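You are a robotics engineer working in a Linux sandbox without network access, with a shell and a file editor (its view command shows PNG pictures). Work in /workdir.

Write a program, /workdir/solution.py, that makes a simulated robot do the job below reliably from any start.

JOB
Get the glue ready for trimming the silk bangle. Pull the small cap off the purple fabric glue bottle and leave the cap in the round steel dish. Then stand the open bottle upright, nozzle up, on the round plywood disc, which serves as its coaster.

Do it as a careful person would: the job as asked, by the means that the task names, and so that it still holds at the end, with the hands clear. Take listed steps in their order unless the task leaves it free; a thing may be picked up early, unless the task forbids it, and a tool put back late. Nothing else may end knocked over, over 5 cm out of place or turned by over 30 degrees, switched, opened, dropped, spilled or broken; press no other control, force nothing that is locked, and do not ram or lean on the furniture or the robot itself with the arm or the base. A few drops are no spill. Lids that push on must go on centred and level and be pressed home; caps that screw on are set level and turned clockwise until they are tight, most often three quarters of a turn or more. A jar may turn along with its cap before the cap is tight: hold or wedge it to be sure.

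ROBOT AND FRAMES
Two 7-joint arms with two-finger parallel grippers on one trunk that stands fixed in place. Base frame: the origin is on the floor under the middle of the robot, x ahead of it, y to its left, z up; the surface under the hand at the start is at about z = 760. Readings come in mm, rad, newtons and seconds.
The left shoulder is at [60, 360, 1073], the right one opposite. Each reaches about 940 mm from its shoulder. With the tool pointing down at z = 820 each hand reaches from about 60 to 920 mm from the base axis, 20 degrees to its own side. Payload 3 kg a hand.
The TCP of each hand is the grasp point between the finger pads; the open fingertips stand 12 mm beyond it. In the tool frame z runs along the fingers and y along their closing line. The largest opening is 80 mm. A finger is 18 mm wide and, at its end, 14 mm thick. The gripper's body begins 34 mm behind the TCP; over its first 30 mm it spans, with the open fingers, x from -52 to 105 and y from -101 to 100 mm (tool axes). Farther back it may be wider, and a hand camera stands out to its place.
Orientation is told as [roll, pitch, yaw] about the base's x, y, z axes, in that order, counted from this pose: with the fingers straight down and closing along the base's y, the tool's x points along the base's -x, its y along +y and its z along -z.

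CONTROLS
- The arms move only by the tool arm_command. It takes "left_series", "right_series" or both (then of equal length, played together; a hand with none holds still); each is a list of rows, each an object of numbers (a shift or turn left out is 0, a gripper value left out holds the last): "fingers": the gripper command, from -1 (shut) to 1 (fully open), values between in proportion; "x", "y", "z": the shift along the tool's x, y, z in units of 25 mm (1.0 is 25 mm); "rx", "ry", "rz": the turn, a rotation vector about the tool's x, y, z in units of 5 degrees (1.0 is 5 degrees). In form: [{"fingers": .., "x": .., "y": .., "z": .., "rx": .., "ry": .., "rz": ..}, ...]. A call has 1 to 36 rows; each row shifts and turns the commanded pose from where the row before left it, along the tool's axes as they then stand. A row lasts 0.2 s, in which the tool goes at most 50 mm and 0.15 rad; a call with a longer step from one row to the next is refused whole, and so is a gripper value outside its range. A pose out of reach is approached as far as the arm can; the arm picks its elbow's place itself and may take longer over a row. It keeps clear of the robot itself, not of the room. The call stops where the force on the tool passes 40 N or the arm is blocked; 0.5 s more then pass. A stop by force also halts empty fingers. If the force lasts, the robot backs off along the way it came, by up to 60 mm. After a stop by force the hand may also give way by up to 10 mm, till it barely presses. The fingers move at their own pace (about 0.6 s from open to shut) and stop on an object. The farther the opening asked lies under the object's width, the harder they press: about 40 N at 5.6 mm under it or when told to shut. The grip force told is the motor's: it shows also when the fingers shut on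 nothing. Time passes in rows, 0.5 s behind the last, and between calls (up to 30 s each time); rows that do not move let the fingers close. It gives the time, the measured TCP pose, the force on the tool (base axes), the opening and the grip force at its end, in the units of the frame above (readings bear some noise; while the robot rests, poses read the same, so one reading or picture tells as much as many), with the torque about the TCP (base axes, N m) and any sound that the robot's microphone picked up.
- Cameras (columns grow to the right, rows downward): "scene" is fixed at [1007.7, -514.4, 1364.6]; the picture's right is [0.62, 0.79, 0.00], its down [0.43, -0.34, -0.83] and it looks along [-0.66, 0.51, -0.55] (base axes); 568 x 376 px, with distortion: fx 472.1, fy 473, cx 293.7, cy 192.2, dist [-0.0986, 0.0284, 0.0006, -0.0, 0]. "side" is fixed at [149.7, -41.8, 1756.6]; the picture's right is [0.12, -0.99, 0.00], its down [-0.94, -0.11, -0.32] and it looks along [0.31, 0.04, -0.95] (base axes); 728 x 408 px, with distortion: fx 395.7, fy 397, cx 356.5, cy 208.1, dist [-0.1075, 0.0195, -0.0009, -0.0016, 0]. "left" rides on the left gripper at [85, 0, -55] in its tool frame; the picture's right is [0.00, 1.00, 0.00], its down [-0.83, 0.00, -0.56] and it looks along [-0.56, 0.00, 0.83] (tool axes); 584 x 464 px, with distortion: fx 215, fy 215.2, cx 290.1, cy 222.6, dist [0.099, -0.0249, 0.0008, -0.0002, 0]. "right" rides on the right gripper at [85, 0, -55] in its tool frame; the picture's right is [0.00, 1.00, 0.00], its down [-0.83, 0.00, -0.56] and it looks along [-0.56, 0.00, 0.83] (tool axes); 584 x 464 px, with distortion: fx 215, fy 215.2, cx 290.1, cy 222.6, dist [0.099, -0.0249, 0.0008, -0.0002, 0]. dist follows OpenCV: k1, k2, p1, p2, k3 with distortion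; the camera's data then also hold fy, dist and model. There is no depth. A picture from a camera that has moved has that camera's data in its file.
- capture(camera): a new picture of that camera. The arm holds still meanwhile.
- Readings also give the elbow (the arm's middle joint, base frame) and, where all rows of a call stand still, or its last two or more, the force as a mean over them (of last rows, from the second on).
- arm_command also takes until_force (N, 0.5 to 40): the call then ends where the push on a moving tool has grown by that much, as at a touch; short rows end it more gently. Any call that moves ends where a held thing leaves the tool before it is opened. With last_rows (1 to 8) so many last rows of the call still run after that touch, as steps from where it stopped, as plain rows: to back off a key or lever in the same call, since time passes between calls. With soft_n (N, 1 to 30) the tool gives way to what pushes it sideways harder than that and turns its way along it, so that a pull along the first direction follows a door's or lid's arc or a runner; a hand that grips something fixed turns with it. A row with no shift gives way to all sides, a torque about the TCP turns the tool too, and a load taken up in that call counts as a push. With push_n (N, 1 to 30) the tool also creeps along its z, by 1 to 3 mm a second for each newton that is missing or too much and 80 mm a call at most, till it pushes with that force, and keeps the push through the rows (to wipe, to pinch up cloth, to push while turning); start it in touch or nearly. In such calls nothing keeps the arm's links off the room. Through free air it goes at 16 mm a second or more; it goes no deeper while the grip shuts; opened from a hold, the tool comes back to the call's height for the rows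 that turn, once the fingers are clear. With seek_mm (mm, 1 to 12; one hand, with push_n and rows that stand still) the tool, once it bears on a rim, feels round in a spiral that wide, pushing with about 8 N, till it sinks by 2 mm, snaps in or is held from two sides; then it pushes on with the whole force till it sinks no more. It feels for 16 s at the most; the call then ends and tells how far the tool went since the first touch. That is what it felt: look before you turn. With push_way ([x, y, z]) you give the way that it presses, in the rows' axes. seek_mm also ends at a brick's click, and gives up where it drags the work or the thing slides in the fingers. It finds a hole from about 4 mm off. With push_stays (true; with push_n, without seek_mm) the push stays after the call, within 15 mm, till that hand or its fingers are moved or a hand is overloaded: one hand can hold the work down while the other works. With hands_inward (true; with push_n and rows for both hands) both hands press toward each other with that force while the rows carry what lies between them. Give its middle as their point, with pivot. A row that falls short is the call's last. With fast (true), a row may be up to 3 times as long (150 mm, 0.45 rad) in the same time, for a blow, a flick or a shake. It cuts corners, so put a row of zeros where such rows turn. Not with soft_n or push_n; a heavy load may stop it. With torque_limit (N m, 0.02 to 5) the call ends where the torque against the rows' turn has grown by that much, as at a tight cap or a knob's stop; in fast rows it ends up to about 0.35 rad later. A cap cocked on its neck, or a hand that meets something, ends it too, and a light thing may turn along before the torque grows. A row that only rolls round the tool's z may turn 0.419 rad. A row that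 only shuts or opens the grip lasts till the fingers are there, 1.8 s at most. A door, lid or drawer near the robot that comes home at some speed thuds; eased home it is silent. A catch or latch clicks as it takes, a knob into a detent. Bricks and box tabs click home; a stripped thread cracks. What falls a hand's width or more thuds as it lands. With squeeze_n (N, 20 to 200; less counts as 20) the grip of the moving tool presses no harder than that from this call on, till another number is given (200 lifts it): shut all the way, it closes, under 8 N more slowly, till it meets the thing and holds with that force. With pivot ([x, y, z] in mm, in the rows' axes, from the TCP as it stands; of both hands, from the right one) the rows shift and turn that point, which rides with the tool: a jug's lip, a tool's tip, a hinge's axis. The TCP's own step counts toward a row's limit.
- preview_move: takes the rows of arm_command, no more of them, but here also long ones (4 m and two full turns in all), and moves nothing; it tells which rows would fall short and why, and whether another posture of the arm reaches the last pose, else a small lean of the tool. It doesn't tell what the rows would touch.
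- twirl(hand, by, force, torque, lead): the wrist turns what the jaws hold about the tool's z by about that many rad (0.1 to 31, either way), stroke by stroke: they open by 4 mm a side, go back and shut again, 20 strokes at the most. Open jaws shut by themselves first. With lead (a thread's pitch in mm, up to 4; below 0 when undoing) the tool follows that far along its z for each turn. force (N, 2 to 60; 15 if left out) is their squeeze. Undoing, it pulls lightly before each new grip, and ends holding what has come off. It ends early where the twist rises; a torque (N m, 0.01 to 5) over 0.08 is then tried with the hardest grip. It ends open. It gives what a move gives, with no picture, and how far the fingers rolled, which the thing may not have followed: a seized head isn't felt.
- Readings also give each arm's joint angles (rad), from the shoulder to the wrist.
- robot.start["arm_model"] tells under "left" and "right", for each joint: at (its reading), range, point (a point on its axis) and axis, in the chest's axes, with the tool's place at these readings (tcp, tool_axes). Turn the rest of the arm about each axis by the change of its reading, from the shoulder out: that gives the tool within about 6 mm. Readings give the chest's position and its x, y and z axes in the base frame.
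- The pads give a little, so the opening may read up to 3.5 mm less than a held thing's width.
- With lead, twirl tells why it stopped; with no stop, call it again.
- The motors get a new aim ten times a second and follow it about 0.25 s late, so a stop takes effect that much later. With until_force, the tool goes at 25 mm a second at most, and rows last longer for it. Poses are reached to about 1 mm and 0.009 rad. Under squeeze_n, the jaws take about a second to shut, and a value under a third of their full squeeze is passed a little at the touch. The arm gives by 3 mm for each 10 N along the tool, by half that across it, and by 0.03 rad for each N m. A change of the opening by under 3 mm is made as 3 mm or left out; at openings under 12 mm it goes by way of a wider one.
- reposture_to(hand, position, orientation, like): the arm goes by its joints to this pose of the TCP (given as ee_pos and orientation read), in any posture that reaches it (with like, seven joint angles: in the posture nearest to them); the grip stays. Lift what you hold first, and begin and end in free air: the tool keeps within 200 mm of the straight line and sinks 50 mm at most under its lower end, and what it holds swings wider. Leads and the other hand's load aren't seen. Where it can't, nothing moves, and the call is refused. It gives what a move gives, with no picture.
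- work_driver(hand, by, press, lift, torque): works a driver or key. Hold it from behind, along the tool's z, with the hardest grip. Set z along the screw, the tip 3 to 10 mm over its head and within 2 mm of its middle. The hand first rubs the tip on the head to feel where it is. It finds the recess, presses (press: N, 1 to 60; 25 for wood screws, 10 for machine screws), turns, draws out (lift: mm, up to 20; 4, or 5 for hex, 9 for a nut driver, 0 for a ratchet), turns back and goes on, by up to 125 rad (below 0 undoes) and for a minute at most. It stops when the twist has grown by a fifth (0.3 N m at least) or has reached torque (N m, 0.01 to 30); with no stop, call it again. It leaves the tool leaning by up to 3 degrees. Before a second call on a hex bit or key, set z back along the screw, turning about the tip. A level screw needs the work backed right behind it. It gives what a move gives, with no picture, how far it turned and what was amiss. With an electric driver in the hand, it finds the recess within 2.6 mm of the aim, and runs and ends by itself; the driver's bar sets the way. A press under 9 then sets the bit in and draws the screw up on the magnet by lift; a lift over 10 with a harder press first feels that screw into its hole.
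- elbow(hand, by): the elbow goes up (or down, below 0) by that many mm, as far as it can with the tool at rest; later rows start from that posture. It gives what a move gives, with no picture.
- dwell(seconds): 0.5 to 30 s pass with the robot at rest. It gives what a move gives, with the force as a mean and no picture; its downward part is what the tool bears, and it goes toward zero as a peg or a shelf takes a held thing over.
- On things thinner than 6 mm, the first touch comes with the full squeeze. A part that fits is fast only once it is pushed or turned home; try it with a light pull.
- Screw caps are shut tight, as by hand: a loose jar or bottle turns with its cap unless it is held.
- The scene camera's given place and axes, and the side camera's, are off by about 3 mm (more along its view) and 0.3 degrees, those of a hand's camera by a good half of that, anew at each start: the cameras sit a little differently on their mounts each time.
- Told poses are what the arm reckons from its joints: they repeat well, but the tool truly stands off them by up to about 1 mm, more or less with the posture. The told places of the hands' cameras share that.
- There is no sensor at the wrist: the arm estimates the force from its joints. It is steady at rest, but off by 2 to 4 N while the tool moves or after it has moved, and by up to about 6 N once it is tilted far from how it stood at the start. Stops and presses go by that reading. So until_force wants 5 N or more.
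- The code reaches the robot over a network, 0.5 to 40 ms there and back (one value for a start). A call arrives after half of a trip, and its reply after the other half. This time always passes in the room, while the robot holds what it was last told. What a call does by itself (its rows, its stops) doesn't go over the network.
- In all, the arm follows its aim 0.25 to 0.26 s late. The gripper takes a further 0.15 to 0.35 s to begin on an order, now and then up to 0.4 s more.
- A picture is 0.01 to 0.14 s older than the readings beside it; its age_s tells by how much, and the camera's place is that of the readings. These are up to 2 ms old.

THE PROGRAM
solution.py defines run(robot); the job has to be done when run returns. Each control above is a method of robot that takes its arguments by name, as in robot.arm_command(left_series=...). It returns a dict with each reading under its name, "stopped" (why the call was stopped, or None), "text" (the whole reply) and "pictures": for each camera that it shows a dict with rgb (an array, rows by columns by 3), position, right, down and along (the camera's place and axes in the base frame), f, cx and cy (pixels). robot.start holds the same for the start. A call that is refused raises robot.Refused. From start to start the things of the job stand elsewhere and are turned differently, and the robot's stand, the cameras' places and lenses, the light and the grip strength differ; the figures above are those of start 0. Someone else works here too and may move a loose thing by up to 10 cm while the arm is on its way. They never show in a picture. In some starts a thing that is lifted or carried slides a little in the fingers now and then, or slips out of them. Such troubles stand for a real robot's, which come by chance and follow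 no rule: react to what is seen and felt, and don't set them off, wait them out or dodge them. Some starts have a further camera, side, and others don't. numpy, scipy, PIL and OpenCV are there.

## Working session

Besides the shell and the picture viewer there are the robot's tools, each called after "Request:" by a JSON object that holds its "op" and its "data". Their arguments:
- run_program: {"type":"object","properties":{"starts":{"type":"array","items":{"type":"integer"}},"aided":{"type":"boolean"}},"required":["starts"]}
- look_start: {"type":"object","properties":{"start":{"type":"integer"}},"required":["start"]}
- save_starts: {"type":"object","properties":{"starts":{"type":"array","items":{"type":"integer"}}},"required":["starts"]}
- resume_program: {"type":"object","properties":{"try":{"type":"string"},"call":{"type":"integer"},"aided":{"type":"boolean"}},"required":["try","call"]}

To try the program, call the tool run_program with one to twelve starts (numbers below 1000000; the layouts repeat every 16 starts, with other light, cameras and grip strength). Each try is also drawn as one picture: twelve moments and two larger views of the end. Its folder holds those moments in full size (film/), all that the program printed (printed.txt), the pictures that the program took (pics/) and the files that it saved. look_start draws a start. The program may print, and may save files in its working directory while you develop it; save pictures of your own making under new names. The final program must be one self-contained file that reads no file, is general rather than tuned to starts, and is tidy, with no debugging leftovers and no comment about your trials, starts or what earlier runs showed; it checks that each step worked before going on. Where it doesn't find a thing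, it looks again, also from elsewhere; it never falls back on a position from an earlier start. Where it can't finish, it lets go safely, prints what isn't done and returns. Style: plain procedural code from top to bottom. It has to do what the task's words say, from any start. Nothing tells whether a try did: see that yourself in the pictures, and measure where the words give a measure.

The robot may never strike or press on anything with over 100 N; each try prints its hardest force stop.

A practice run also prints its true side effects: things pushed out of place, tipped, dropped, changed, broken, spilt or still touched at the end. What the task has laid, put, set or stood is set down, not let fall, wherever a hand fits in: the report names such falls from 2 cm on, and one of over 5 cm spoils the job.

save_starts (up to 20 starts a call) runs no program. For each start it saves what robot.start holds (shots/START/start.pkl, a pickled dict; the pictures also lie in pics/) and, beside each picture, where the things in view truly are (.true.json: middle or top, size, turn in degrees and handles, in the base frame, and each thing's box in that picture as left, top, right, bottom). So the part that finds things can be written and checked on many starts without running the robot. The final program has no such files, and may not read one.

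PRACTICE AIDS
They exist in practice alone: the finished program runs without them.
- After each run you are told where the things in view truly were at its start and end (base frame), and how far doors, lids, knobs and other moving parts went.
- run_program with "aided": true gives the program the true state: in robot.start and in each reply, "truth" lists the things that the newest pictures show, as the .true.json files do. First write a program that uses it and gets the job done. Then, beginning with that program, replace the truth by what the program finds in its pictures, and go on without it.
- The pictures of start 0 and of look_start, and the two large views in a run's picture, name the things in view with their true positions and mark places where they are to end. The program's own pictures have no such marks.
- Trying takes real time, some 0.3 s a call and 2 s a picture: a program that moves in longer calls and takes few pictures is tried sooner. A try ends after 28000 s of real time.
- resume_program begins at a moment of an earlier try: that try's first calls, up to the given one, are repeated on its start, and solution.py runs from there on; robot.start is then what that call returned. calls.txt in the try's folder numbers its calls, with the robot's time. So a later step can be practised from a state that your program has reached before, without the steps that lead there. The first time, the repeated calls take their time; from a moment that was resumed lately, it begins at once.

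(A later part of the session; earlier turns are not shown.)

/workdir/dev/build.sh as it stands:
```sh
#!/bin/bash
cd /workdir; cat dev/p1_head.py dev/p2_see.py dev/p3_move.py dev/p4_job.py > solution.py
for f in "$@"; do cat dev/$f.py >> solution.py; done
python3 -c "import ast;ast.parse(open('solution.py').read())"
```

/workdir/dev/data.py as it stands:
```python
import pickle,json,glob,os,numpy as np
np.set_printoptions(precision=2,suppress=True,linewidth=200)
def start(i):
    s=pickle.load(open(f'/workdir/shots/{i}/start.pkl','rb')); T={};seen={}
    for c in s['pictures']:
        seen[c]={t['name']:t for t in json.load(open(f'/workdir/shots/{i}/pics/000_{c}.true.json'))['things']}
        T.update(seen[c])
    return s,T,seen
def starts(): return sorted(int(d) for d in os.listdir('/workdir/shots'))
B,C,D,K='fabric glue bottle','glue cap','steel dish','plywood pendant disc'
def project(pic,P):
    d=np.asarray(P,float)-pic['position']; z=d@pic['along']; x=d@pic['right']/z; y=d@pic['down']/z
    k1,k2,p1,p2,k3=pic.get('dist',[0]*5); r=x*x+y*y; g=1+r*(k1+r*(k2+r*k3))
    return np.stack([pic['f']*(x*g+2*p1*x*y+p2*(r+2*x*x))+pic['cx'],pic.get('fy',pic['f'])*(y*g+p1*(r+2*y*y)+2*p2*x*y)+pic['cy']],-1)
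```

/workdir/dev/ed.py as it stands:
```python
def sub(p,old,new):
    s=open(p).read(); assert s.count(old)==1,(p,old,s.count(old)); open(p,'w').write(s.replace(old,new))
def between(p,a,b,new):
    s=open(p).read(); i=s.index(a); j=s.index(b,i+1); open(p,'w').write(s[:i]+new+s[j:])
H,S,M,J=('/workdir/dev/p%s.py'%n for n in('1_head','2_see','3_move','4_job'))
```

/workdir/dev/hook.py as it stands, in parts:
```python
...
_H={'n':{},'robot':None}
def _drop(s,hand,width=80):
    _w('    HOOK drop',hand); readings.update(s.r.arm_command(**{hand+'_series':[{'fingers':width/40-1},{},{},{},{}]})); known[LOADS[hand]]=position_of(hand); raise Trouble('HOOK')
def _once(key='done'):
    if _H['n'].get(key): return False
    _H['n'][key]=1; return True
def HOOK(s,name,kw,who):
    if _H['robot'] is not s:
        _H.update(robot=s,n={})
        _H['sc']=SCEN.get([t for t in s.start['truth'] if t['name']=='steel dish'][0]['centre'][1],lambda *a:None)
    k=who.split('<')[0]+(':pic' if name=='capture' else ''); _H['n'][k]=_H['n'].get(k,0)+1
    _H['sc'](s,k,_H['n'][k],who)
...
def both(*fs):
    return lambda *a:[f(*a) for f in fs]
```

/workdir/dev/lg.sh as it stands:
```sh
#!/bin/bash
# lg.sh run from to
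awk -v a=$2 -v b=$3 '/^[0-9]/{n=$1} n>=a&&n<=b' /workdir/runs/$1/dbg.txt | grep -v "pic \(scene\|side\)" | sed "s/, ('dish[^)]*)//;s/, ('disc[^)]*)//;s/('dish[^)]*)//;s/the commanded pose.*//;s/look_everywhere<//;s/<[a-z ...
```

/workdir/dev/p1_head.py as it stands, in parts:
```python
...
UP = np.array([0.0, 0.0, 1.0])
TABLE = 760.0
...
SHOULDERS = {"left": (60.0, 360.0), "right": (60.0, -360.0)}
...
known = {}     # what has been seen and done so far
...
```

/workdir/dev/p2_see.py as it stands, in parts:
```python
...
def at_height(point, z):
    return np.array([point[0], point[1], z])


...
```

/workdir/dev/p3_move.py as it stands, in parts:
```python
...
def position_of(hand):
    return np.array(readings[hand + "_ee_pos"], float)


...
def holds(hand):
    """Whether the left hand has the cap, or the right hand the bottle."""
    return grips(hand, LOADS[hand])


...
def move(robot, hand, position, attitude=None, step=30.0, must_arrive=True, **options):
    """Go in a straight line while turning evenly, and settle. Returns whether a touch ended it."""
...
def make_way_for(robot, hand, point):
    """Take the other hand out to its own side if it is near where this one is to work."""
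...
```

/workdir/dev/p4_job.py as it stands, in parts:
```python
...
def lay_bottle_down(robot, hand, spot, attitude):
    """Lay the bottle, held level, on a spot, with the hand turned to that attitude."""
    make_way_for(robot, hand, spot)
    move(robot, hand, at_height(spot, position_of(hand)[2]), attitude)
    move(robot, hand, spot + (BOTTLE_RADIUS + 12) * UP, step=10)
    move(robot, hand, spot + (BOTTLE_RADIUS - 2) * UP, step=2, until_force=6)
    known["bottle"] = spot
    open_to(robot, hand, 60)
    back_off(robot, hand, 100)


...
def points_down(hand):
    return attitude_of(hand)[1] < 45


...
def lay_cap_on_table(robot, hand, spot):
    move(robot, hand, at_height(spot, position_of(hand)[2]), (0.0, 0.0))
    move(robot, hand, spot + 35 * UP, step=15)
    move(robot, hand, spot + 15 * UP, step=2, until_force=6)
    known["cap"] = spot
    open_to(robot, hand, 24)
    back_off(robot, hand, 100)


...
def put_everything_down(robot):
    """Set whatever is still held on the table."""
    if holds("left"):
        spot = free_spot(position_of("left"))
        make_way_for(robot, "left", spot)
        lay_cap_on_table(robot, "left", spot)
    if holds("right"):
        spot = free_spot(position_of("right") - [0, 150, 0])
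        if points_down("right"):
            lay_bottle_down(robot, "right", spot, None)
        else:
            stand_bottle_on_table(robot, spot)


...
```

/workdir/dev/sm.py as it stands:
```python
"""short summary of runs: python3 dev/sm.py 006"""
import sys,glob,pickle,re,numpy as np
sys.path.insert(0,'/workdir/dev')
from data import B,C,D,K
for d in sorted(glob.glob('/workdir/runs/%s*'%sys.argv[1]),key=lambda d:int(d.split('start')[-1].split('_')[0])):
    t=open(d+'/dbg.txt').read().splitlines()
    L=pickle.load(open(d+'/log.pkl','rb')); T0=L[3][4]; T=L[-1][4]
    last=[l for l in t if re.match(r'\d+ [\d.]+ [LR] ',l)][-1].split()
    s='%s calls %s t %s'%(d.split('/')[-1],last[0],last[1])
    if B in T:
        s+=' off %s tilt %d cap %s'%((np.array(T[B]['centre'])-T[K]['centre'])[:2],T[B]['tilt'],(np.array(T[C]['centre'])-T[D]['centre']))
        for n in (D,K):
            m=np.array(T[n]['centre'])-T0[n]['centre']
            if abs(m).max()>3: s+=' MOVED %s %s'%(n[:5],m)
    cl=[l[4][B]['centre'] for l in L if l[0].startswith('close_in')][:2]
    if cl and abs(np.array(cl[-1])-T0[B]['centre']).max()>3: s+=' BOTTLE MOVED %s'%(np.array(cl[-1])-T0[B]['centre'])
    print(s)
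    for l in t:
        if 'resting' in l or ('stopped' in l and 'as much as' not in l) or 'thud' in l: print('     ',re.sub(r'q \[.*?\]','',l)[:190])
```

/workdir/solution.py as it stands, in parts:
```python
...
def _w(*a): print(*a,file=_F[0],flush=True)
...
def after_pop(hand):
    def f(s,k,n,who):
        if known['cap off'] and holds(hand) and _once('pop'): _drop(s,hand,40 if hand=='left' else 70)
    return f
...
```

```bash
cd /workdir; python3 - <<'E'
exec(open('/workdir/dev/ed.py').read())
sub(J,'''    """Lay the bottle, held level, on a spot, with the hand turned to that attitude."""
    make_way_for(robot, hand, spot)
''','''    """Lay the bottle, held level, on a spot, with the hand turned to that attitude."""
''')
sub(J,'''        if points_down("right"):
            lay_bottle_down''','''        if points_down("right"):
            make_way_for(robot, "right", spot)
            lay_bottle_down''')
sub(J,'''    move(robot, hand, at_height(spot, position_of(hand)[2]), (0.0, 0.0))
    move(robot, hand, spot + 35 * UP, step=15)
''','''    for point in (position_of(hand), spot):
        move(robot, hand, at_height(point, TABLE + 75), (0.0, 0.0))
    move(robot, hand, spot + 35 * UP, step=15)
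''')
E
cat > dev/scen.py <<'E'
def far_cap(s,k,n,who):
    if known['cap off'] and holds('left') and position_of('left')[2]<850 and _once('pop'): _drop(s,'left',40)
    if k=='look_everywhere:pic' and _H['n'].get('pop') and _once('far'): SHOULDERS['left']=(60.,760.)
    if k in('carry','rise','travel') : SHOULDERS['left']=(60.,360.)
def low_drop(s,k,n,who):
    if known['cap off'] and holds('left') and position_of('left')[2]<850 and _once('pop'): _drop(s,'left',40)
SCEN={-33.0:far_cap,374.0:both(no_side,after_pop('left')),8.0:low_drop}
E
dev/build.sh dbg hook scen
```

```text
(no output)
```

Request:
{"op": "run_program", "data": {"starts": [17,31,29,16,19,21], "aided": true}}

```text
start 17: the program crashed; ended at 0 s after 0 calls; force stops 0; side effects: none; picture: runs/009_start17/film.png
truly, at the start (base frame, mm): fabric glue bottle middle [682.0, 53.0, 779.0], turned 94.0 degrees; steel dish middle [428.0, -33.0, 776.0], turned 27.0 degrees; plywood pendant disc middle [633.0, 124.0, 761.0], turned -91.0 degrees; tweezer leg middle [673.0, -150.0, 764.0], turned to -0.0 degrees (shut 0.0, open 5.0); tweezers middle [685.0, -144.0, 764.0], turned -2.0 degrees; round stone middle [671.0, -230.0, 765.0], turned 35.0 degrees; white stone strip middle [690.0, -230.0, 765.0], turned 59.0 degrees; round stone middle [677.0, -243.0, 765.0], turned -14.0 degrees; oval stone middle [706.0, -230.0, 765.0], turned -57.0 degrees; red stone strip middle [722.0, -228.0, 765.0], turned -81.0 degrees; round stone middle [682.0, -259.0, 765.0], turned 57.0 degrees; oval stone middle [704.0, -250.0, 765.0], turned 33.0 degrees; round stone middle [717.0, -258.0, 765.0], turned -21.0 degrees; oval stone middle [670.0, -279.0, 765.0], turned -11.0 degrees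; stone tray middle [685.0, -275.0, 767.0], turned -90.0 degrees; round stone middle [697.0, -278.0, 765.0], turned 70.0 degrees
truly, at the end (base frame, mm): fabric glue bottle middle [682.0, 53.0, 779.0], turned 94.0 degrees; steel dish middle [428.0, -33.0, 776.0], turned 27.0 degrees; plywood pendant disc middle [633.0, 124.0, 761.0], turned -91.0 degrees; tweezer leg middle [673.0, -150.0, 764.0], turned to -0.0 degrees (shut 0.0, open 5.0); tweezers middle [685.0, -144.0, 764.0], turned -2.0 degrees; round stone middle [671.0, -230.0, 765.0], turned 35.0 degrees; white stone strip middle [690.0, -230.0, 765.0], turned 59.0 degrees; round stone middle [677.0, -243.0, 765.0], turned -14.0 degrees; oval stone middle [706.0, -230.0, 765.0], turned -57.0 degrees; red stone strip middle [722.0, -228.0, 765.0], turned -81.0 degrees; round stone middle [682.0, -259.0, 765.0], turned 57.0 degrees; oval stone middle [704.0, -250.0, 765.0], turned 33.0 degrees; round stone middle [717.0, -258.0, 765.0], turned -21.0 degrees; oval stone middle [670.0, -279.0, 765.0], turned -11.0 degrees; stone tray middle [685.0, -275.0, 767.0], turned -90.0 degrees; round stone middle [697.0, -278.0, 765.0], turned 70.0 degrees
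truly, parts that move: tweezer leg turns from 0 (shut) to 5 (open) degrees: -0 at the start, -0 to -0 on the way, -0 at the end
Traceback (most recent call last):
  File "solution.py", line 1126, in <module>
    SCEN={-33.0:far_cap,374.0:both(no_side,after_pop('left')),8.0:low_drop}
                                   ^^^^^^^
NameError: name 'no_side' is not defined

start 31: the program crashed; ended at 0 s after 0 calls; force stops 0; side effects: none; picture: runs/009_start31/film.png
truly, at the start (base frame, mm): fabric glue bottle middle [632.0, 53.0, 779.0], turned 94.0 degrees; steel dish middle [463.0, 374.0, 776.0], turned 159.0 degrees; plywood pendant disc middle [445.0, 40.0, 761.0], turned -1.0 degrees; pearl bead chain middle [629.0, 174.0, 761.0]; tweezers middle [635.0, -144.0, 764.0], turned -2.0 degrees; tweezer leg middle [623.0, -150.0, 764.0], turned to -0.0 degrees (shut 0.0, open 5.0); gold ball chain middle [673.0, 151.0, 761.0]; peacock silk bangle middle [701.0, 192.0, 766.0], turned -90.0 degrees; glue cap middle [569.0, 49.0, 779.0], turned 94.0 degrees; round stone middle [621.0, -230.0, 765.0], turned 35.0 degrees; white stone strip middle [640.0, -230.0, 765.0], turned 59.0 degrees; round stone middle [627.0, -243.0, 765.0], turned -14.0 degrees; oval stone middle [656.0, -230.0, 765.0], turned -57.0 degrees; round stone middle [632.0, -259.0, 765.0], turned 57.0 degrees; red stone strip middle [672.0, -228.0, 765.0], turned -81.0 degrees; oval stone middle [654.0, -250.0, 765.0], turned 33.0 degrees
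truly, at the end (base frame, mm): fabric glue bottle middle [632.0, 53.0, 779.0], turned 94.0 degrees; steel dish middle [463.0, 374.0, 776.0], turned 159.0 degrees; plywood pendant disc middle [445.0, 40.0, 761.0], turned -1.0 degrees; pearl bead chain middle [629.0, 174.0, 761.0]; tweezers middle [635.0, -144.0, 764.0], turned -2.0 degrees; tweezer leg middle [623.0, -150.0, 764.0], turned to -0.0 degrees (shut 0.0, open 5.0); gold ball chain middle [673.0, 151.0, 761.0]; peacock silk bangle middle [701.0, 192.0, 766.0], turned -90.0 degrees; glue cap middle [569.0, 49.0, 779.0], turned 94.0 degrees; round stone middle [621.0, -230.0, 765.0], turned 35.0 degrees; white stone strip middle [640.0, -230.0, 765.0], turned 59.0 degrees; round stone middle [627.0, -243.0, 765.0], turned -14.0 degrees; oval stone middle [656.0, -230.0, 765.0], turned -57.0 degrees; round stone middle [632.0, -259.0, 765.0], turned 57.0 degrees; red stone strip middle [672.0, -228.0, 765.0], turned -81.0 degrees; oval stone middle [654.0, -250.0, 765.0], turned 33.0 degrees
truly, parts that move: tweezer leg turns from 0 (shut) to 5 (open) degrees: -0 at the start, -0 to -0 on the way, -0 at the end
Traceback (most recent call last):
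  File "solution.py", line 1126, in <module>
    SCEN={-33.0:far_cap,374.0:both(no_side,after_pop('left')),8.0:low_drop}
                                   ^^^^^^^
NameError: name 'no_side' is not defined

start 29: the program crashed; ended at 0 s after 0 calls; force stops 0; side effects: none; picture: runs/009_start29/film.png
truly, at the start (base frame, mm): fabric glue bottle middle [732.0, 53.0, 779.0], turned 94.0 degrees; steel dish middle [443.0, 8.0, 776.0], turned 75.0 degrees; plywood pendant disc middle [509.0, -186.0, 761.0], turned 25.0 degrees; oval stone middle [705.0, -293.0, 765.0], turned -83.0 degrees; oval stone middle [720.0, -279.0, 765.0], turned -11.0 degrees; oval stone middle [736.0, -287.0, 765.0], turned -80.0 degrees; round stone middle [732.0, -259.0, 765.0], turned 57.0 degrees; round stone middle [727.0, -243.0, 765.0], turned -14.0 degrees; stone tray middle [735.0, -275.0, 767.0], turned -90.0 degrees; round stone middle [721.0, -230.0, 765.0], turned 35.0 degrees; round stone middle [747.0, -278.0, 765.0], turned 70.0 degrees; white stone strip middle [740.0, -230.0, 765.0], turned 59.0 degrees; oval stone middle [754.0, -250.0, 765.0], turned 33.0 degrees; oval stone middle [756.0, -230.0, 765.0], turned -57.0 degrees; round stone middle [767.0, -258.0, 765.0], turned -21.0 degrees; tweezer leg middle [723.0, -150.0, 764.0], turned to -0.0 degrees (shut 0.0, open 5.0)
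truly, at the end (base frame, mm): fabric glue bottle middle [732.0, 53.0, 779.0], turned 94.0 degrees; steel dish middle [443.0, 8.0, 776.0], turned 75.0 degrees; plywood pendant disc middle [509.0, -186.0, 761.0], turned 25.0 degrees; oval stone middle [705.0, -293.0, 765.0], turned -83.0 degrees; oval stone middle [720.0, -279.0, 765.0], turned -11.0 degrees; oval stone middle [736.0, -287.0, 765.0], turned -80.0 degrees; round stone middle [732.0, -259.0, 765.0], turned 57.0 degrees; round stone middle [727.0, -243.0, 765.0], turned -14.0 degrees; stone tray middle [735.0, -275.0, 767.0], turned -90.0 degrees; round stone middle [721.0, -230.0, 765.0], turned 35.0 degrees; round stone middle [747.0, -278.0, 765.0], turned 70.0 degrees; white stone strip middle [740.0, -230.0, 765.0], turned 59.0 degrees; oval stone middle [754.0, -250.0, 765.0], turned 33.0 degrees; oval stone middle [756.0, -230.0, 765.0], turned -57.0 degrees; round stone middle [767.0, -258.0, 765.0], turned -21.0 degrees; tweezer leg middle [723.0, -150.0, 764.0], turned to -0.0 degrees (shut 0.0, open 5.0)
truly, parts that move: tweezer leg turns from 0 (shut) to 5 (open) degrees: -0 at the start, -0 to -0 on the way, -0 at the end
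Traceback (most recent call last):
  File "solution.py", line 1126, in <module>
    SCEN={-33.0:far_cap,374.0:both(no_side,after_pop('left')),8.0:low_drop}
                                   ^^^^^^^
NameError: name 'no_side' is not defined

start 16: the program crashed; ended at 0 s after 0 calls; force stops 0; side effects: none; picture: runs/009_start16/film.png
truly, at the start (base frame, mm): fabric glue bottle middle [682.0, 53.0, 779.0], turned 94.0 degrees; steel dish middle [454.0, 283.0, 776.0], turned 175.0 degrees; plywood pendant disc middle [384.0, -287.0, 761.0], turned 149.0 degrees; round stone middle [671.0, -230.0, 765.0], turned 35.0 degrees; oval stone middle [655.0, -293.0, 765.0], turned -83.0 degrees; round stone middle [677.0, -243.0, 765.0], turned -14.0 degrees; oval stone middle [670.0, -279.0, 765.0], turned -11.0 degrees; round stone middle [682.0, -259.0, 765.0], turned 57.0 degrees; white stone strip middle [690.0, -230.0, 765.0], turned 59.0 degrees; stone tray middle [685.0, -275.0, 767.0], turned -90.0 degrees; oval stone middle [686.0, -287.0, 765.0], turned -80.0 degrees; tweezer leg middle [673.0, -150.0, 764.0], turned to -0.0 degrees (shut 0.0, open 5.0); round stone middle [697.0, -278.0, 765.0], turned 70.0 degrees; oval stone middle [704.0, -250.0, 765.0], turned 33.0 degrees; oval stone middle [706.0, -230.0, 765.0], turned -57.0 degrees; tweezers middle [685.0, -144.0, 764.0], turned -2.0 degrees
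truly, at the end (base frame, mm): fabric glue bottle middle [682.0, 53.0, 779.0], turned 94.0 degrees; steel dish middle [454.0, 283.0, 776.0], turned 175.0 degrees; plywood pendant disc middle [384.0, -287.0, 761.0], turned 149.0 degrees; round stone middle [671.0, -230.0, 765.0], turned 35.0 degrees; oval stone middle [655.0, -293.0, 765.0], turned -83.0 degrees; round stone middle [677.0, -243.0, 765.0], turned -14.0 degrees; oval stone middle [670.0, -279.0, 765.0], turned -11.0 degrees; round stone middle [682.0, -259.0, 765.0], turned 57.0 degrees; white stone strip middle [690.0, -230.0, 765.0], turned 59.0 degrees; stone tray middle [685.0, -275.0, 767.0], turned -90.0 degrees; oval stone middle [686.0, -287.0, 765.0], turned -80.0 degrees; tweezer leg middle [673.0, -150.0, 764.0], turned to -0.0 degrees (shut 0.0, open 5.0); round stone middle [697.0, -278.0, 765.0], turned 70.0 degrees; oval stone middle [704.0, -250.0, 765.0], turned 33.0 degrees; oval stone middle [706.0, -230.0, 765.0], turned -57.0 degrees; tweezers middle [685.0, -144.0, 764.0], turned -2.0 degrees
truly, parts that move: tweezer leg turns from 0 (shut) to 5 (open) degrees: -0 at the start, -0 to -0 on the way, -0 at the end
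Traceback (most recent call last):
  File "solution.py", line 1126, in <module>
    SCEN={-33.0:far_cap,374.0:both(no_side,after_pop('left')),8.0:low_drop}
                                   ^^^^^^^
NameError: name 'no_side' is not defined

start 19: the program crashed; ended at 0 s after 0 calls; force stops 0; side effects: none; picture: runs/009_start19/film.png
truly, at the start (base frame, mm): fabric glue bottle middle [682.0, 3.0, 779.0], turned 94.0 degrees; steel dish middle [436.0, 274.0, 776.0], turned 133.0 degrees; plywood pendant disc middle [561.0, -193.0, 761.0], turned 27.0 degrees; glue cap middle [619.0, -1.0, 779.0], turned 94.0 degrees; pearl bead chain middle [679.0, 124.0, 761.0]; gold ball chain middle [723.0, 101.0, 761.0]; peacock silk bangle middle [751.0, 142.0, 766.0], turned -90.0 degrees; oval stone middle [655.0, -343.0, 765.0], turned -83.0 degrees; round stone middle [671.0, -280.0, 765.0], turned 35.0 degrees; oval stone middle [670.0, -329.0, 765.0], turned -11.0 degrees; round stone middle [677.0, -293.0, 765.0], turned -14.0 degrees; round stone middle [682.0, -309.0, 765.0], turned 57.0 degrees; blue stone strip middle [672.0, -359.0, 765.0], turned -8.0 degrees; tweezer leg middle [673.0, -200.0, 764.0], turned to -0.0 degrees (shut 0.0, open 5.0); tweezers middle [685.0, -194.0, 764.0], turned -2.0 degrees; stone tray middle [685.0, -325.0, 767.0], turned -90.0 degrees
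truly, at the end (base frame, mm): fabric glue bottle middle [682.0, 3.0, 779.0], turned 94.0 degrees; steel dish middle [436.0, 274.0, 776.0], turned 133.0 degrees; plywood pendant disc middle [561.0, -193.0, 761.0], turned 27.0 degrees; glue cap middle [619.0, -1.0, 779.0], turned 94.0 degrees; pearl bead chain middle [679.0, 124.0, 761.0]; gold ball chain middle [723.0, 101.0, 761.0]; peacock silk bangle middle [751.0, 142.0, 766.0], turned -90.0 degrees; oval stone middle [655.0, -343.0, 765.0], turned -83.0 degrees; round stone middle [671.0, -280.0, 765.0], turned 35.0 degrees; oval stone middle [670.0, -329.0, 765.0], turned -11.0 degrees; round stone middle [677.0, -293.0, 765.0], turned -14.0 degrees; round stone middle [682.0, -309.0, 765.0], turned 57.0 degrees; blue stone strip middle [672.0, -359.0, 765.0], turned -8.0 degrees; tweezer leg middle [673.0, -200.0, 764.0], turned to -0.0 degrees (shut 0.0, open 5.0); tweezers middle [685.0, -194.0, 764.0], turned -2.0 degrees; stone tray middle [685.0, -325.0, 767.0], turned -90.0 degrees
truly, parts that move: tweezer leg turns from 0 (shut) to 5 (open) degrees: -0 at the start, -0 to -0 on the way, -0 at the end
Traceback (most recent call last):
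  File "solution.py", line 1126, in <module>
    SCEN={-33.0:far_cap,374.0:both(no_side,after_pop('left')),8.0:low_drop}
                                   ^^^^^^^
NameError: name 'no_side' is not defined

start 21: the program crashed; ended at 0 s after 0 calls; force stops 0; side effects: none; picture: runs/009_start21/film.png
truly, at the start (base frame, mm): fabric glue bottle middle [632.0, 53.0, 779.0], turned 94.0 degrees; steel dish middle [363.0, 293.0, 776.0], turned -10.0 degrees; plywood pendant disc middle [478.0, -63.0, 761.0], turned 120.0 degrees; tweezer leg middle [623.0, -149.0, 764.0], turned to -0.0 degrees (shut 0.0, open 5.0); round stone middle [621.0, -230.0, 765.0], turned 35.0 degrees; white stone strip middle [640.0, -230.0, 765.0], turned 59.0 degrees; tweezers middle [635.0, -144.0, 764.0], turned -2.0 degrees; oval stone middle [656.0, -230.0, 765.0], turned -57.0 degrees; round stone middle [627.0, -243.0, 765.0], turned -14.0 degrees; red stone strip middle [672.0, -228.0, 765.0], turned -81.0 degrees; oval stone middle [654.0, -250.0, 765.0], turned 33.0 degrees; round stone middle [633.0, -259.0, 765.0], turned 57.0 degrees; round stone middle [667.0, -258.0, 765.0], turned -21.0 degrees; oval stone middle [620.0, -279.0, 765.0], turned -11.0 degrees; round stone middle [647.0, -278.0, 765.0], turned 70.0 degrees; stone tray middle [635.0, -275.0, 767.0], turned -90.0 degrees
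truly, at the end (base frame, mm): fabric glue bottle middle [632.0, 53.0, 779.0], turned 94.0 degrees; steel dish middle [363.0, 293.0, 776.0], turned -10.0 degrees; plywood pendant disc middle [478.0, -63.0, 761.0], turned 120.0 degrees; tweezer leg middle [623.0, -149.0, 764.0], turned to -0.0 degrees (shut 0.0, open 5.0); round stone middle [621.0, -230.0, 765.0], turned 35.0 degrees; white stone strip middle [640.0, -230.0, 765.0], turned 59.0 degrees; tweezers middle [635.0, -144.0, 764.0], turned -2.0 degrees; oval stone middle [656.0, -230.0, 765.0], turned -57.0 degrees; round stone middle [627.0, -243.0, 765.0], turned -14.0 degrees; red stone strip middle [672.0, -228.0, 765.0], turned -81.0 degrees; oval stone middle [654.0, -250.0, 765.0], turned 33.0 degrees; round stone middle [633.0, -259.0, 765.0], turned 57.0 degrees; round stone middle [667.0, -258.0, 765.0], turned -21.0 degrees; oval stone middle [620.0, -279.0, 765.0], turned -11.0 degrees; round stone middle [647.0, -278.0, 765.0], turned 70.0 degrees; stone tray middle [635.0, -275.0, 767.0], turned -90.0 degrees
truly, parts that move: tweezer leg turns from 0 (shut) to 5 (open) degrees: -0 at the start, -0 to -0 on the way, -0 at the end
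Traceback (most recent call last):
  File "solution.py", line 1126, in <module>
    SCEN={-33.0:far_cap,374.0:both(no_side,after_pop('left')),8.0:low_drop}
                                   ^^^^^^^
NameError: name 'no_side' is not defined
```

```bash
cd /workdir; cat >> dev/hook.py <<'E'
def both(*fs):
    return lambda *a:[f(*a) for f in fs]
def no_side(s,k,n,who): s.start['pictures'].pop('side',None)
def after_pop(hand):
    def f(s,k,n,who):
        if known['cap off'] and holds(hand) and _once('pop'): _drop(s,hand,40 if hand=='left' else 70)
    return f
def at_dish(s,k,n,who):
    if known['cap off'] and _once('d'): known['steel dish']=known['steel dish']+np.array([-60,70,0]); _w('    HOOK shift dish')
def at_disc(s,k,n,who):
    if known['cap in dish'] and _once('k'): known['plywood disc']=known['plywood disc']+np.array([50,-80,0]); _w('    HOOK shift disc')
E
cat > dev/names.py <<'E'
"""undefined / unused global names"""
import ast,builtins,sys,dis,types
src=open('/workdir/solution.py').read(); g={}; exec(compile(src,'solution.py','exec'),g)
used=set()
def walk(c):
    for i in dis.get_instructions(c):
        if i.opname in('LOAD_GLOBAL','LOAD_NAME'): used.add(i.argval)
    for k in c.co_consts:
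        if isinstance(k,types.CodeType): walk(k)
walk(compile(src,'s','exec'))
print('undefined',[n for n in used if n not in g and not hasattr(builtins,n)])
if '_Spy' not in g: print('unused',[n for n in g if n not in used and not n.startswith('__')],'longest line',max(map(len,src.splitlines())),'lines',len(src.splitlines()))
E
sed -i 's|^python3 -c.*|python3 dev/names.py|' dev/build.sh; dev/build.sh; dev/build.sh dbg hook scen
```

```text
undefined []
unused ['run'] longest line 109 lines 1047
undefined []
```

Request:
{"op": "run_program", "data": {"starts": [17,31,29,16,19,21], "aided": true}}

```text
start 17: the program ran to its end; ended at 308 s after 213 calls; force stops 0; side effects: none; picture: runs/010_start17/film.png
truly, at the start (base frame, mm): fabric glue bottle middle [682.0, 53.0, 779.0], turned 94.0 degrees; steel dish middle [428.0, -33.0, 776.0], turned 27.0 degrees; plywood pendant disc middle [633.0, 124.0, 761.0], turned -91.0 degrees; tweezer leg middle [673.0, -150.0, 764.0], turned to -0.0 degrees (shut 0.0, open 5.0); tweezers middle [685.0, -144.0, 764.0], turned -2.0 degrees; round stone middle [671.0, -230.0, 765.0], turned 35.0 degrees; white stone strip middle [690.0, -230.0, 765.0], turned 59.0 degrees; round stone middle [677.0, -243.0, 765.0], turned -14.0 degrees; oval stone middle [706.0, -230.0, 765.0], turned -57.0 degrees; red stone strip middle [722.0, -228.0, 765.0], turned -81.0 degrees; round stone middle [682.0, -259.0, 765.0], turned 57.0 degrees; oval stone middle [704.0, -250.0, 765.0], turned 33.0 degrees; round stone middle [717.0, -258.0, 765.0], turned -21.0 degrees; oval stone middle [670.0, -279.0, 765.0], turned -11.0 degrees; stone tray middle [685.0, -275.0, 767.0], turned -90.0 degrees; round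 stone middle [697.0, -278.0, 765.0], turned 70.0 degrees
truly, at the end (base frame, mm): fabric glue bottle middle [635.0, 123.0, 836.0], turned 92.0 degrees; steel dish middle [414.0, -127.0, 776.0], turned 28.0 degrees; plywood pendant disc middle [633.0, 124.0, 761.0], turned -91.0 degrees; plastic bangle middle [745.0, -5.0, 766.0], turned -91.0 degrees; tweezers middle [688.0, -144.0, 764.0], turned -4.0 degrees; tweezer leg middle [676.0, -150.0, 764.0], turned to -0.0 degrees (shut 0.0, open 5.0); pearl bead chain middle [679.0, 174.0, 761.0]; silk thread spool middle [803.0, 30.0, 774.0], turned 166.0 degrees; gold ball chain middle [723.0, 151.0, 761.0]; peacock silk bangle middle [751.0, 192.0, 766.0], turned -90.0 degrees; silver thread end middle [792.0, 103.0, 760.0]; silk thread spool middle [840.0, 51.0, 774.0], turned 165.0 degrees; silk strand middle [636.0, 501.0, 761.0]; silk strand middle [700.0, 479.0, 761.0]; glue cap middle [410.0, -128.0, 772.0], turned 96.0 degrees; stone tray middle [685.0, -275.0, 767.0], turned -90.0 degrees
truly, parts that move: tweezer leg turns from 0 (shut) to 5 (open) degrees: -0 at the start, -0 to -0 on the way, -0 at the end; glue gun trigger turns from 0 (shut) to 22 (open) degrees: -0 at the start, -0 to -0 on the way, -0 at the end; glue stick slides from 0 (shut) to 55 (open) mm: 0 at the start, 0 to 0 on the way, 0 at the end; glue gun switch slides from 0 (shut) to 8 (open) mm: 0 at the start, 0 to 0 on the way, 0 at the end; kitchen scale tare button slides from 0 (shut) to 2 (open) mm: -0 at the start, -0 to -0 on the way, -0 at the end
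Trying again: the bottle slipped out of the right hand
Trying again: HOOK
Trying again: the cap lay beyond the left hand's reach
Trying again: the bottle slipped out of the right hand
Trying again: the bottle slipped out of the right hand
The job is done.

start 31: the program ran to its end; ended at 134 s after 93 calls; force stops 0; side effects: none; picture: runs/010_start31/film.png
truly, at the start (base frame, mm): fabric glue bottle middle [632.0, 53.0, 779.0], turned 94.0 degrees; steel dish middle [463.0, 374.0, 776.0], turned 159.0 degrees; plywood pendant disc middle [445.0, 40.0, 761.0], turned -1.0 degrees; pearl bead chain middle [629.0, 174.0, 761.0]; tweezers middle [635.0, -144.0, 764.0], turned -2.0 degrees; tweezer leg middle [623.0, -150.0, 764.0], turned to -0.0 degrees (shut 0.0, open 5.0); gold ball chain middle [673.0, 151.0, 761.0]; peacock silk bangle middle [701.0, 192.0, 766.0], turned -90.0 degrees; glue cap middle [569.0, 49.0, 779.0], turned 94.0 degrees; round stone middle [621.0, -230.0, 765.0], turned 35.0 degrees; white stone strip middle [640.0, -230.0, 765.0], turned 59.0 degrees; round stone middle [627.0, -243.0, 765.0], turned -14.0 degrees; oval stone middle [656.0, -230.0, 765.0], turned -57.0 degrees; round stone middle [632.0, -259.0, 765.0], turned 57.0 degrees; red stone strip middle [672.0, -228.0, 765.0], turned -81.0 degrees; oval stone middle [654.0, -250.0, 765.0], turned 33.0 degrees
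truly, at the end (base frame, mm): fabric glue bottle middle [446.0, 40.0, 836.0], turned -15.0 degrees; steel dish middle [463.0, 374.0, 776.0], turned 159.0 degrees; plywood pendant disc middle [445.0, 40.0, 761.0], turned -1.0 degrees; glue cap middle [458.0, 372.0, 772.0], turned -87.0 degrees; tweezers middle [635.0, -144.0, 764.0], turned -2.0 degrees; tweezer leg middle [623.0, -150.0, 764.0], turned to -0.0 degrees (shut 0.0, open 5.0); round stone middle [621.0, -230.0, 765.0], turned 35.0 degrees; pearl bead chain middle [629.0, 174.0, 761.0]; round stone middle [627.0, -243.0, 765.0], turned -14.0 degrees; plastic bangle middle [685.0, -4.0, 766.0], turned -90.0 degrees; oval stone middle [656.0, -230.0, 765.0], turned -57.0 degrees; round stone middle [632.0, -259.0, 765.0], turned 57.0 degrees; oval stone middle [620.0, -279.0, 765.0], turned -11.0 degrees; gold chain offcut middle [663.0, 202.0, 761.0], turned -90.0 degrees; oval stone middle [605.0, -293.0, 765.0], turned -83.0 degrees; oval stone middle [654.0, -250.0, 765.0], turned 33.0 degrees
truly, parts that move: tweezer leg turns from 0 (shut) to 5 (open) degrees: -0 at the start, -0 to -0 on the way, -0 at the end
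Trying again: HOOK
Trying again: the cap fell back on to the nozzle
The job is done.

start 29: the program ran to its end; ended at 215 s after 217 calls; force stops 0; side effects: none; picture: runs/010_start29/film.png
truly, at the start (base frame, mm): fabric glue bottle middle [732.0, 53.0, 779.0], turned 94.0 degrees; steel dish middle [443.0, 8.0, 776.0], turned 75.0 degrees; plywood pendant disc middle [509.0, -186.0, 761.0], turned 25.0 degrees; oval stone middle [705.0, -293.0, 765.0], turned -83.0 degrees; oval stone middle [720.0, -279.0, 765.0], turned -11.0 degrees; oval stone middle [736.0, -287.0, 765.0], turned -80.0 degrees; round stone middle [732.0, -259.0, 765.0], turned 57.0 degrees; round stone middle [727.0, -243.0, 765.0], turned -14.0 degrees; stone tray middle [735.0, -275.0, 767.0], turned -90.0 degrees; round stone middle [721.0, -230.0, 765.0], turned 35.0 degrees; round stone middle [747.0, -278.0, 765.0], turned 70.0 degrees; white stone strip middle [740.0, -230.0, 765.0], turned 59.0 degrees; oval stone middle [754.0, -250.0, 765.0], turned 33.0 degrees; oval stone middle [756.0, -230.0, 765.0], turned -57.0 degrees; round stone middle [767.0, -258.0, 765.0], turned -21.0 degrees; tweezer leg middle [723.0, -150.0, 764.0], turned to -0.0 degrees (shut 0.0, open 5.0)
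truly, at the end (base frame, mm): fabric glue bottle middle [509.0, -186.0, 836.0], turned -15.0 degrees; steel dish middle [443.0, 8.0, 776.0], turned 75.0 degrees; plywood pendant disc middle [509.0, -186.0, 761.0], turned 25.0 degrees; glue cap middle [436.0, 8.0, 782.0], turned -44.0 degrees; oval stone middle [705.0, -293.0, 765.0], turned -83.0 degrees; oval stone middle [720.0, -279.0, 765.0], turned -11.0 degrees; round stone middle [721.0, -230.0, 765.0], turned 35.0 degrees; round stone middle [727.0, -243.0, 765.0], turned -14.0 degrees; round stone middle [732.0, -259.0, 765.0], turned 57.0 degrees; stone tray middle [735.0, -275.0, 767.0], turned -90.0 degrees; round stone middle [747.0, -278.0, 765.0], turned 70.0 degrees; white stone strip middle [740.0, -230.0, 765.0], turned 59.0 degrees; oval stone middle [754.0, -250.0, 765.0], turned 33.0 degrees; oval stone middle [756.0, -230.0, 765.0], turned -57.0 degrees; round stone middle [767.0, -258.0, 765.0], turned -21.0 degrees; tweezer leg middle [723.0, -150.0, 764.0], turned to -0.0 degrees (shut 0.0, open 5.0)
truly, parts that move: tweezer leg turns from 0 (shut) to 5 (open) degrees: -0 at the start, -0 to -0 on the way, -0 at the end
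Trying again: HOOK
Trying again: the cap is no longer where it was seen
Trying again: the cap is no longer where it was seen
Trying again: the cap is no longer where it was seen
Trying again: the cap is no longer where it was seen
Trying again: the cap is no longer where it was seen
Trying again: the cap is no longer where it was seen
Trying again: the cap is no longer where it was seen
Trying again: the cap is no longer where it was seen
Trying again: the cap is no longer where it was seen
Trying again: the cap is no longer where it was seen
Trying again: the cap is no longer where it was seen
Trying again: the cap is no longer where it was seen
Trying again: the cap is no longer where it was seen
Trying again: the cap is no longer where it was seen
The job is done.

start 16: the program ran to its end; ended at 97 s after 73 calls; force stops 0; side effects: none; picture: runs/010_start16/film.png
truly, at the start (base frame, mm): fabric glue bottle middle [682.0, 53.0, 779.0], turned 94.0 degrees; steel dish middle [454.0, 283.0, 776.0], turned 175.0 degrees; plywood pendant disc middle [384.0, -287.0, 761.0], turned 149.0 degrees; round stone middle [671.0, -230.0, 765.0], turned 35.0 degrees; oval stone middle [655.0, -293.0, 765.0], turned -83.0 degrees; round stone middle [677.0, -243.0, 765.0], turned -14.0 degrees; oval stone middle [670.0, -279.0, 765.0], turned -11.0 degrees; round stone middle [682.0, -259.0, 765.0], turned 57.0 degrees; white stone strip middle [690.0, -230.0, 765.0], turned 59.0 degrees; stone tray middle [685.0, -275.0, 767.0], turned -90.0 degrees; oval stone middle [686.0, -287.0, 765.0], turned -80.0 degrees; tweezer leg middle [673.0, -150.0, 764.0], turned to -0.0 degrees (shut 0.0, open 5.0); round stone middle [697.0, -278.0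, 765.0], turned 70.0 degrees; oval stone middle [704.0, -250.0, 765.0], turned 33.0 degrees; oval stone middle [706.0, -230.0, 765.0], turned -57.0 degrees; tweezers middle [685.0, -144.0, 764.0], turned -2.0 degrees
truly, at the end (base frame, mm): fabric glue bottle middle [383.0, -286.0, 836.0], turned -16.0 degrees; steel dish middle [454.0, 283.0, 776.0], turned 175.0 degrees; plywood pendant disc middle [384.0, -287.0, 761.0], turned 149.0 degrees; oval stone middle [655.0, -293.0, 765.0], turned -83.0 degrees; blue stone strip middle [672.0, -309.0, 765.0], turned -8.0 degrees; oval stone middle [670.0, -279.0, 765.0], turned -11.0 degrees; oval stone middle [686.0, -287.0, 765.0], turned -80.0 degrees; stone tray middle [685.0, -275.0, 767.0], turned -90.0 degrees; round stone middle [682.0, -259.0, 765.0], turned 57.0 degrees; round stone middle [677.0, -243.0, 765.0], turned -14.0 degrees; round stone middle [671.0, -230.0, 765.0], turned 35.0 degrees; round stone middle [697.0, -278.0, 765.0], turned 70.0 degrees; tweezers middle [685.0, -144.0, 764.0], turned -2.0 degrees; tweezer leg middle [673.0, -150.0, 764.0], turned to -0.0 degrees (shut 0.0, open 5.0); white stone strip middle [690.0, -230.0, 765.0], turned 59.0 degrees; oval stone middle [704.0, -250.0, 765.0], turned 33.0 degrees
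truly, parts that move: tweezer leg turns from 0 (shut) to 5 (open) degrees: -0 at the start, -0 to -0 on the way, -0 at the end
The job is done.

start 19: the program ran to its end; ended at 103 s after 77 calls; force stops 0; side effects: none; picture: runs/010_start19/film.png
truly, at the start (base frame, mm): fabric glue bottle middle [682.0, 3.0, 779.0], turned 94.0 degrees; steel dish middle [436.0, 274.0, 776.0], turned 133.0 degrees; plywood pendant disc middle [561.0, -193.0, 761.0], turned 27.0 degrees; glue cap middle [619.0, -1.0, 779.0], turned 94.0 degrees; pearl bead chain middle [679.0, 124.0, 761.0]; gold ball chain middle [723.0, 101.0, 761.0]; peacock silk bangle middle [751.0, 142.0, 766.0], turned -90.0 degrees; oval stone middle [655.0, -343.0, 765.0], turned -83.0 degrees; round stone middle [671.0, -280.0, 765.0], turned 35.0 degrees; oval stone middle [670.0, -329.0, 765.0], turned -11.0 degrees; round stone middle [677.0, -293.0, 765.0], turned -14.0 degrees; round stone middle [682.0, -309.0, 765.0], turned 57.0 degrees; blue stone strip middle [672.0, -359.0, 765.0], turned -8.0 degrees; tweezer leg middle [673.0, -200.0, 764.0], turned to -0.0 degrees (shut 0.0, open 5.0); tweezers middle [685.0, -194.0, 764.0], turned -2.0 degrees; stone tray middle [685.0, -325.0, 767.0], turned -90.0 degrees
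truly, at the end (base frame, mm): fabric glue bottle middle [562.0, -195.0, 836.0], turned -15.0 degrees; steel dish middle [436.0, 274.0, 776.0], turned 133.0 degrees; plywood pendant disc middle [561.0, -193.0, 761.0], turned 27.0 degrees; round stone middle [671.0, -280.0, 765.0], turned 35.0 degrees; round stone middle [677.0, -293.0, 765.0], turned -14.0 degrees; round stone middle [682.0, -309.0, 765.0], turned 57.0 degrees; stone tray middle [685.0, -325.0, 767.0], turned -90.0 degrees; white stone strip middle [690.0, -280.0, 765.0], turned 59.0 degrees; oval stone middle [704.0, -300.0, 765.0], turned 33.0 degrees; oval stone middle [706.0, -280.0, 765.0], turned -57.0 degrees; round stone middle [717.0, -308.0, 765.0], turned -21.0 degrees; tweezer leg middle [673.0, -200.0, 764.0], turned to -0.0 degrees (shut 0.0, open 5.0); tweezers middle [685.0, -194.0, 764.0], turned -2.0 degrees; thread wisp middle [706.0, -43.0, 767.0]; plastic bangle middle [735.0, -54.0, 766.0], turned -90.0 degrees; pearl bead chain middle [679.0, 124.0, 761.0]
truly, parts that move: tweezer leg turns from 0 (shut) to 5 (open) degrees: -0 at the start, -0 to -0 on the way, -0 at the end; glue gun trigger turns from 0 (shut) to 22 (open) degrees: -0 at the start, -0 to -0 on the way, -0 at the end
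The job is done.

start 21: the program ran to its end; ended at 101 s after 74 calls; force stops 0; side effects: none; picture: runs/010_start21/film.png
truly, at the start (base frame, mm): fabric glue bottle middle [632.0, 53.0, 779.0], turned 94.0 degrees; steel dish middle [363.0, 293.0, 776.0], turned -10.0 degrees; plywood pendant disc middle [478.0, -63.0, 761.0], turned 120.0 degrees; tweezer leg middle [623.0, -149.0, 764.0], turned to -0.0 degrees (shut 0.0, open 5.0); round stone middle [621.0, -230.0, 765.0], turned 35.0 degrees; white stone strip middle [640.0, -230.0, 765.0], turned 59.0 degrees; tweezers middle [635.0, -144.0, 764.0], turned -2.0 degrees; oval stone middle [656.0, -230.0, 765.0], turned -57.0 degrees; round stone middle [627.0, -243.0, 765.0], turned -14.0 degrees; red stone strip middle [672.0, -228.0, 765.0], turned -81.0 degrees; oval stone middle [654.0, -250.0, 765.0], turned 33.0 degrees; round stone middle [633.0, -259.0, 765.0], turned 57.0 degrees; round stone middle [667.0, -258.0, 765.0], turned -21.0 degrees; oval stone middle [620.0, -279.0, 765.0], turned -11.0 degrees; round stone middle [647.0, -278.0, 765.0], turned 70.0 degrees; stone tray middle [635.0, -275.0, 767.0], turned -90.0 degrees
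truly, at the end (base frame, mm): fabric glue bottle middle [477.0, -61.0, 836.0], turned -15.0 degrees; steel dish middle [363.0, 293.0, 776.0], turned -10.0 degrees; plywood pendant disc middle [478.0, -63.0, 761.0], turned 120.0 degrees; tweezer leg middle [623.0, -149.0, 764.0], turned to -0.0 degrees (shut 0.0, open 5.0); tweezers middle [635.0, -144.0, 764.0], turned -2.0 degrees; round stone middle [633.0, -259.0, 765.0], turned 57.0 degrees; oval stone middle [620.0, -279.0, 765.0], turned -11.0 degrees; stone tray middle [635.0, -275.0, 767.0], turned -90.0 degrees; oval stone middle [654.0, -250.0, 765.0], turned 33.0 degrees; glue cap middle [357.0, 293.0, 772.0], turned -88.0 degrees; round stone middle [647.0, -278.0, 765.0], turned 70.0 degrees; round stone middle [667.0, -258.0, 765.0], turned -21.0 degrees; pearl bead chain middle [629.0, 174.0, 761.0]; gold ball chain middle [673.0, 151.0, 761.0]; plastic bangle middle [686.0, -4.0, 766.0], turned -90.0 degrees; peacock silk bangle middle [701.0, 192.0, 766.0], turned -90.0 degrees
truly, parts that move: tweezer leg turns from 0 (shut) to 5 (open) degrees: -0 at the start, -0 to -0 on the way, -0 at the end
The job is done.
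```

```bash
cd /workdir; python3 dev/sm.py 010; grep -n "pic" runs/010_start17/dbg.txt | grep -o "^[0-9]*:[0-9]*\|('dish[^)]*)" | paste -sd' ' | sed 's/ \([0-9]*:\)/\n\1/g' | grep dish | awk '{k=$3$4$5; if(k!=p)print; p=k}'; dev/lg.sh 010_start29 34 75
```

```text
010_start16 calls 73 t 96.6 off [-1.  1.] tilt 0 cap [-6. -3. -4.]
          resting off [-0.3  1.6  0.2] [0.2 0.6]
010_start17 calls 212 t 307.7 off [ 2. -1.] tilt 0 cap [-4. -1. -4.] MOVED steel [-14. -94.   0.]
      21 23.6 R hold_bottle<pull_cap_off [674, 54, 818] [0, -12, 4] F [-1, 0, -1] w 80.1 0.0   stopped in row 5 (right hand): the held thing left the tool; the commanded pose is now the measured o
      116 166.7 R carry<carry_over [501, 100, 891] [2, 78, -88] F [-1, -1, 6] w 80.1 7.3   stopped in row 6 (right hand): the held thing left the tool; the commanded pose is now the measured one
      167 240.8 R carry<carry_over [625, 117, 888] [0, 78, -90] F [-1, 0, -2] w 22.1 0.0   stopped in row 19 (right hand): the held thing left the tool; the commanded pose is now the measured one
          resting off [-0.1  0.3  0.1] [ 0.2 -0.2]
010_start19 calls 77 t 103.1 off [ 1. -2.] tilt 0 cap [-5. -1. -4.]
          resting off [-1.3  4.1  0.3] [0.4 0.9]
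          resting off [ 0.1 -1.7  0.4] [0.5 1.1]
010_start21 calls 74 t 101.0 off [-1.  2.] tilt 0 cap [-6.  0. -4.]
          resting off [-1.2  1.6  0.6] [0.1 1.9]
010_start29 calls 216 t 215.2 off [0. 0.] tilt 0 cap [-7.  0.  6.]
          resting off [-1.1  2.2  0.8] [-0.5  2.3]
010_start31 calls 92 t 134.3 off [1. 0.] tilt 0 cap [-5. -2. -4.]
          resting off [-0.2  0.9  0.4] [0.1 1.1]
3:3 ('dish', [428, -33, 776], 0)
85:79 ('dish', [417, -106, 776], 0)
87:81 ('dish', [414, -127, 776], 0)
34 44.8 L grip_cap [596, -41, 920] [0, 65, 90] F [1, -1, 0] w 36.1 38.0 q [0.2, 0.5, 0.3, 2.0, 1.5, 0.8, 0.8]  
35 47.3 L grip_cap [596, -68, 908] [0, 65, 90] F [1, -1, 2] w 36.1 38.0 q [0.3, 0.6, 0.3, 1.9, 1.6, 0.8, 0.8]  
36 48.9 L shut [596, -67, 908] [0, 65, 90] F [1, -1, 2] w 11.4 38.0 q [0.3, 0.6, 0.3, 1.9, 1.6, 0.8, 0.8]  
37 52.2 L pull_cap_off [596, -68, 940] [0, 65, 90] F [1, -1, -1] w 11.4 38.0 q [0.3, 0.5, 0.3, 1.9, 1.5, 0.8, 0.8] pop 
38 53.9 L pull_cap_off [595, -24, 941] [-1, 65, 89] F [1, -3, 0] w 11.4 38.0 q [0.2, 0.5, 0.3, 2.0, 1.5, 0.9, 0.8]  
39 56.3 L pull_cap_off [594, 42, 835] [0, 65, 90] F [1, -1, 1] w 11.4 38.0 q [0.1, 0.6, 0.2, 2.0, 1.5, 0.9, 0.6]  
    HOOK drop left
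40 dwell
41 62.0 L back_off [594, 114, 868] [0, 65, 90] F [1, -2, 1] w 40.3 38.0 q [0.0, 0.5, 0.2, 2.1, 1.4, 1.0, 0.6]  
42   pic right leave_cap_in_dish [('ttle', [597, -67, 843], 1), (' cap', [608, 89, 775], 180)]
43 63.4 L open_to [594, 114, 868] [0, 65, 90] F [1, -2, 1] w 80.2 38.0 q [0.0, 0.5, 0.2, 2.1, 1.4, 1.0, 0.6]  
45   pic right search [('ttle', [597, -67, 843], 1), (' cap', [608, 89, 775], 180)]
46   pic left search [('ttle', [597, -67, 843], 1), (' cap', [608, 89, 775], 180)]
48 66.0 R carry [596, -67, 890] [1, 78, -89] F [0, 2, -3] w 80.2 38.0 q [-0.4, 0.7, 0.7, 2.1, 1.4, 1.0, 0.5]  
49 67.7 R carry [561, -168, 891] [-1, 78, -91] F [0, 2, -1] w 80.2 38.0 q [-0.5, 0.5, 0.6, 2.2, 1.3, 1.1, 0.5]  
50 72.5 L pinch_cap [607, 82, 850] [0, 0, 0] F [1, 0, 2] w 80.2 38.0 q [0.5, 0.5, -0.0, 2.0, 0.0, 0.7, 0.4]  
51   pic left pinch_cap [('ttle', [561, -168, 882], 0), (' cap', [608, 89, 775], 180)]
52 73.7 L pinch_cap [610, 90, 850] [0, 0, 0] F [0, 0, 2] w 80.2 38.0 q [0.5, 0.5, -0.0, 2.0, 0.0, 0.7, 0.4]  
53   pic left pinch_cap [('ttle', [561, -168, 882], 0), (' cap', [608, 89, 775], 180)]
54 dwell
55 77.8 L back_off [609, 90, 930] [0, 0, 0] F [0, 1, 1] w 80.2 38.0 q [0.5, 0.4, -0.1, 2.0, 0.0, 0.8, 0.4]  
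56   pic right leave_cap_in_dish [('ttle', [561, -168, 882], 0), (' cap', [608, 89, 775], 180)]
58   pic right search [('ttle', [561, -168, 882], 0), (' cap', [608, 89, 775], 180)]
59   pic left search [('ttle', [561, -168, 882], 0), (' cap', [608, 89, 775], 180)]
61 80.2 L pinch_cap [611, 89, 850] [0, 0, 0] F [0, 0, 1] w 80.2 38.0 q [0.5, 0.5, -0.0, 2.0, 0.0, 0.7, 0.4]  
62   pic left pinch_cap [('ttle', [561, -168, 882], 0), (' cap', [608, 89, 775], 180)]
63 dwell
64 84.3 L back_off [610, 89, 930] [0, 0, 0] F [0, -1, 0] w 80.2 38.0 q [0.5, 0.4, -0.0, 2.0, 0.0, 0.8, 0.4]  
65   pic right leave_cap_in_dish [('ttle', [561, -168, 882], 0), (' cap', [608, 89, 775], 180)]
67   pic right search [('ttle', [561, -168, 882], 0), (' cap', [608, 89, 775], 180)]
68   pic left search [('ttle', [561, -168, 882], 0), (' cap', [608, 89, 775], 180)]
70 86.7 L pinch_cap [611, 88, 849] [0, 0, 0] F [0, 0, 3] w 80.2 38.0 q [0.5, 0.5, -0.0, 2.0, 0.0, 0.7, 0.4]  
71   pic left pinch_cap [('ttle', [561, -168, 882], 0), (' cap', [608, 89, 775], 180)]
72 dwell
73 90.8 L back_off [610, 88, 930] [0, 0, 0] F [0, 0, 1] w 80.2 38.0 q [0.5, 0.4, -0.0, 2.0, 0.0, 0.8, 0.5]  
74   pic right leave_cap_in_dish [('ttle', [561, -168, 882], 0), (' cap', [608, 89, 775], 180)]
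```

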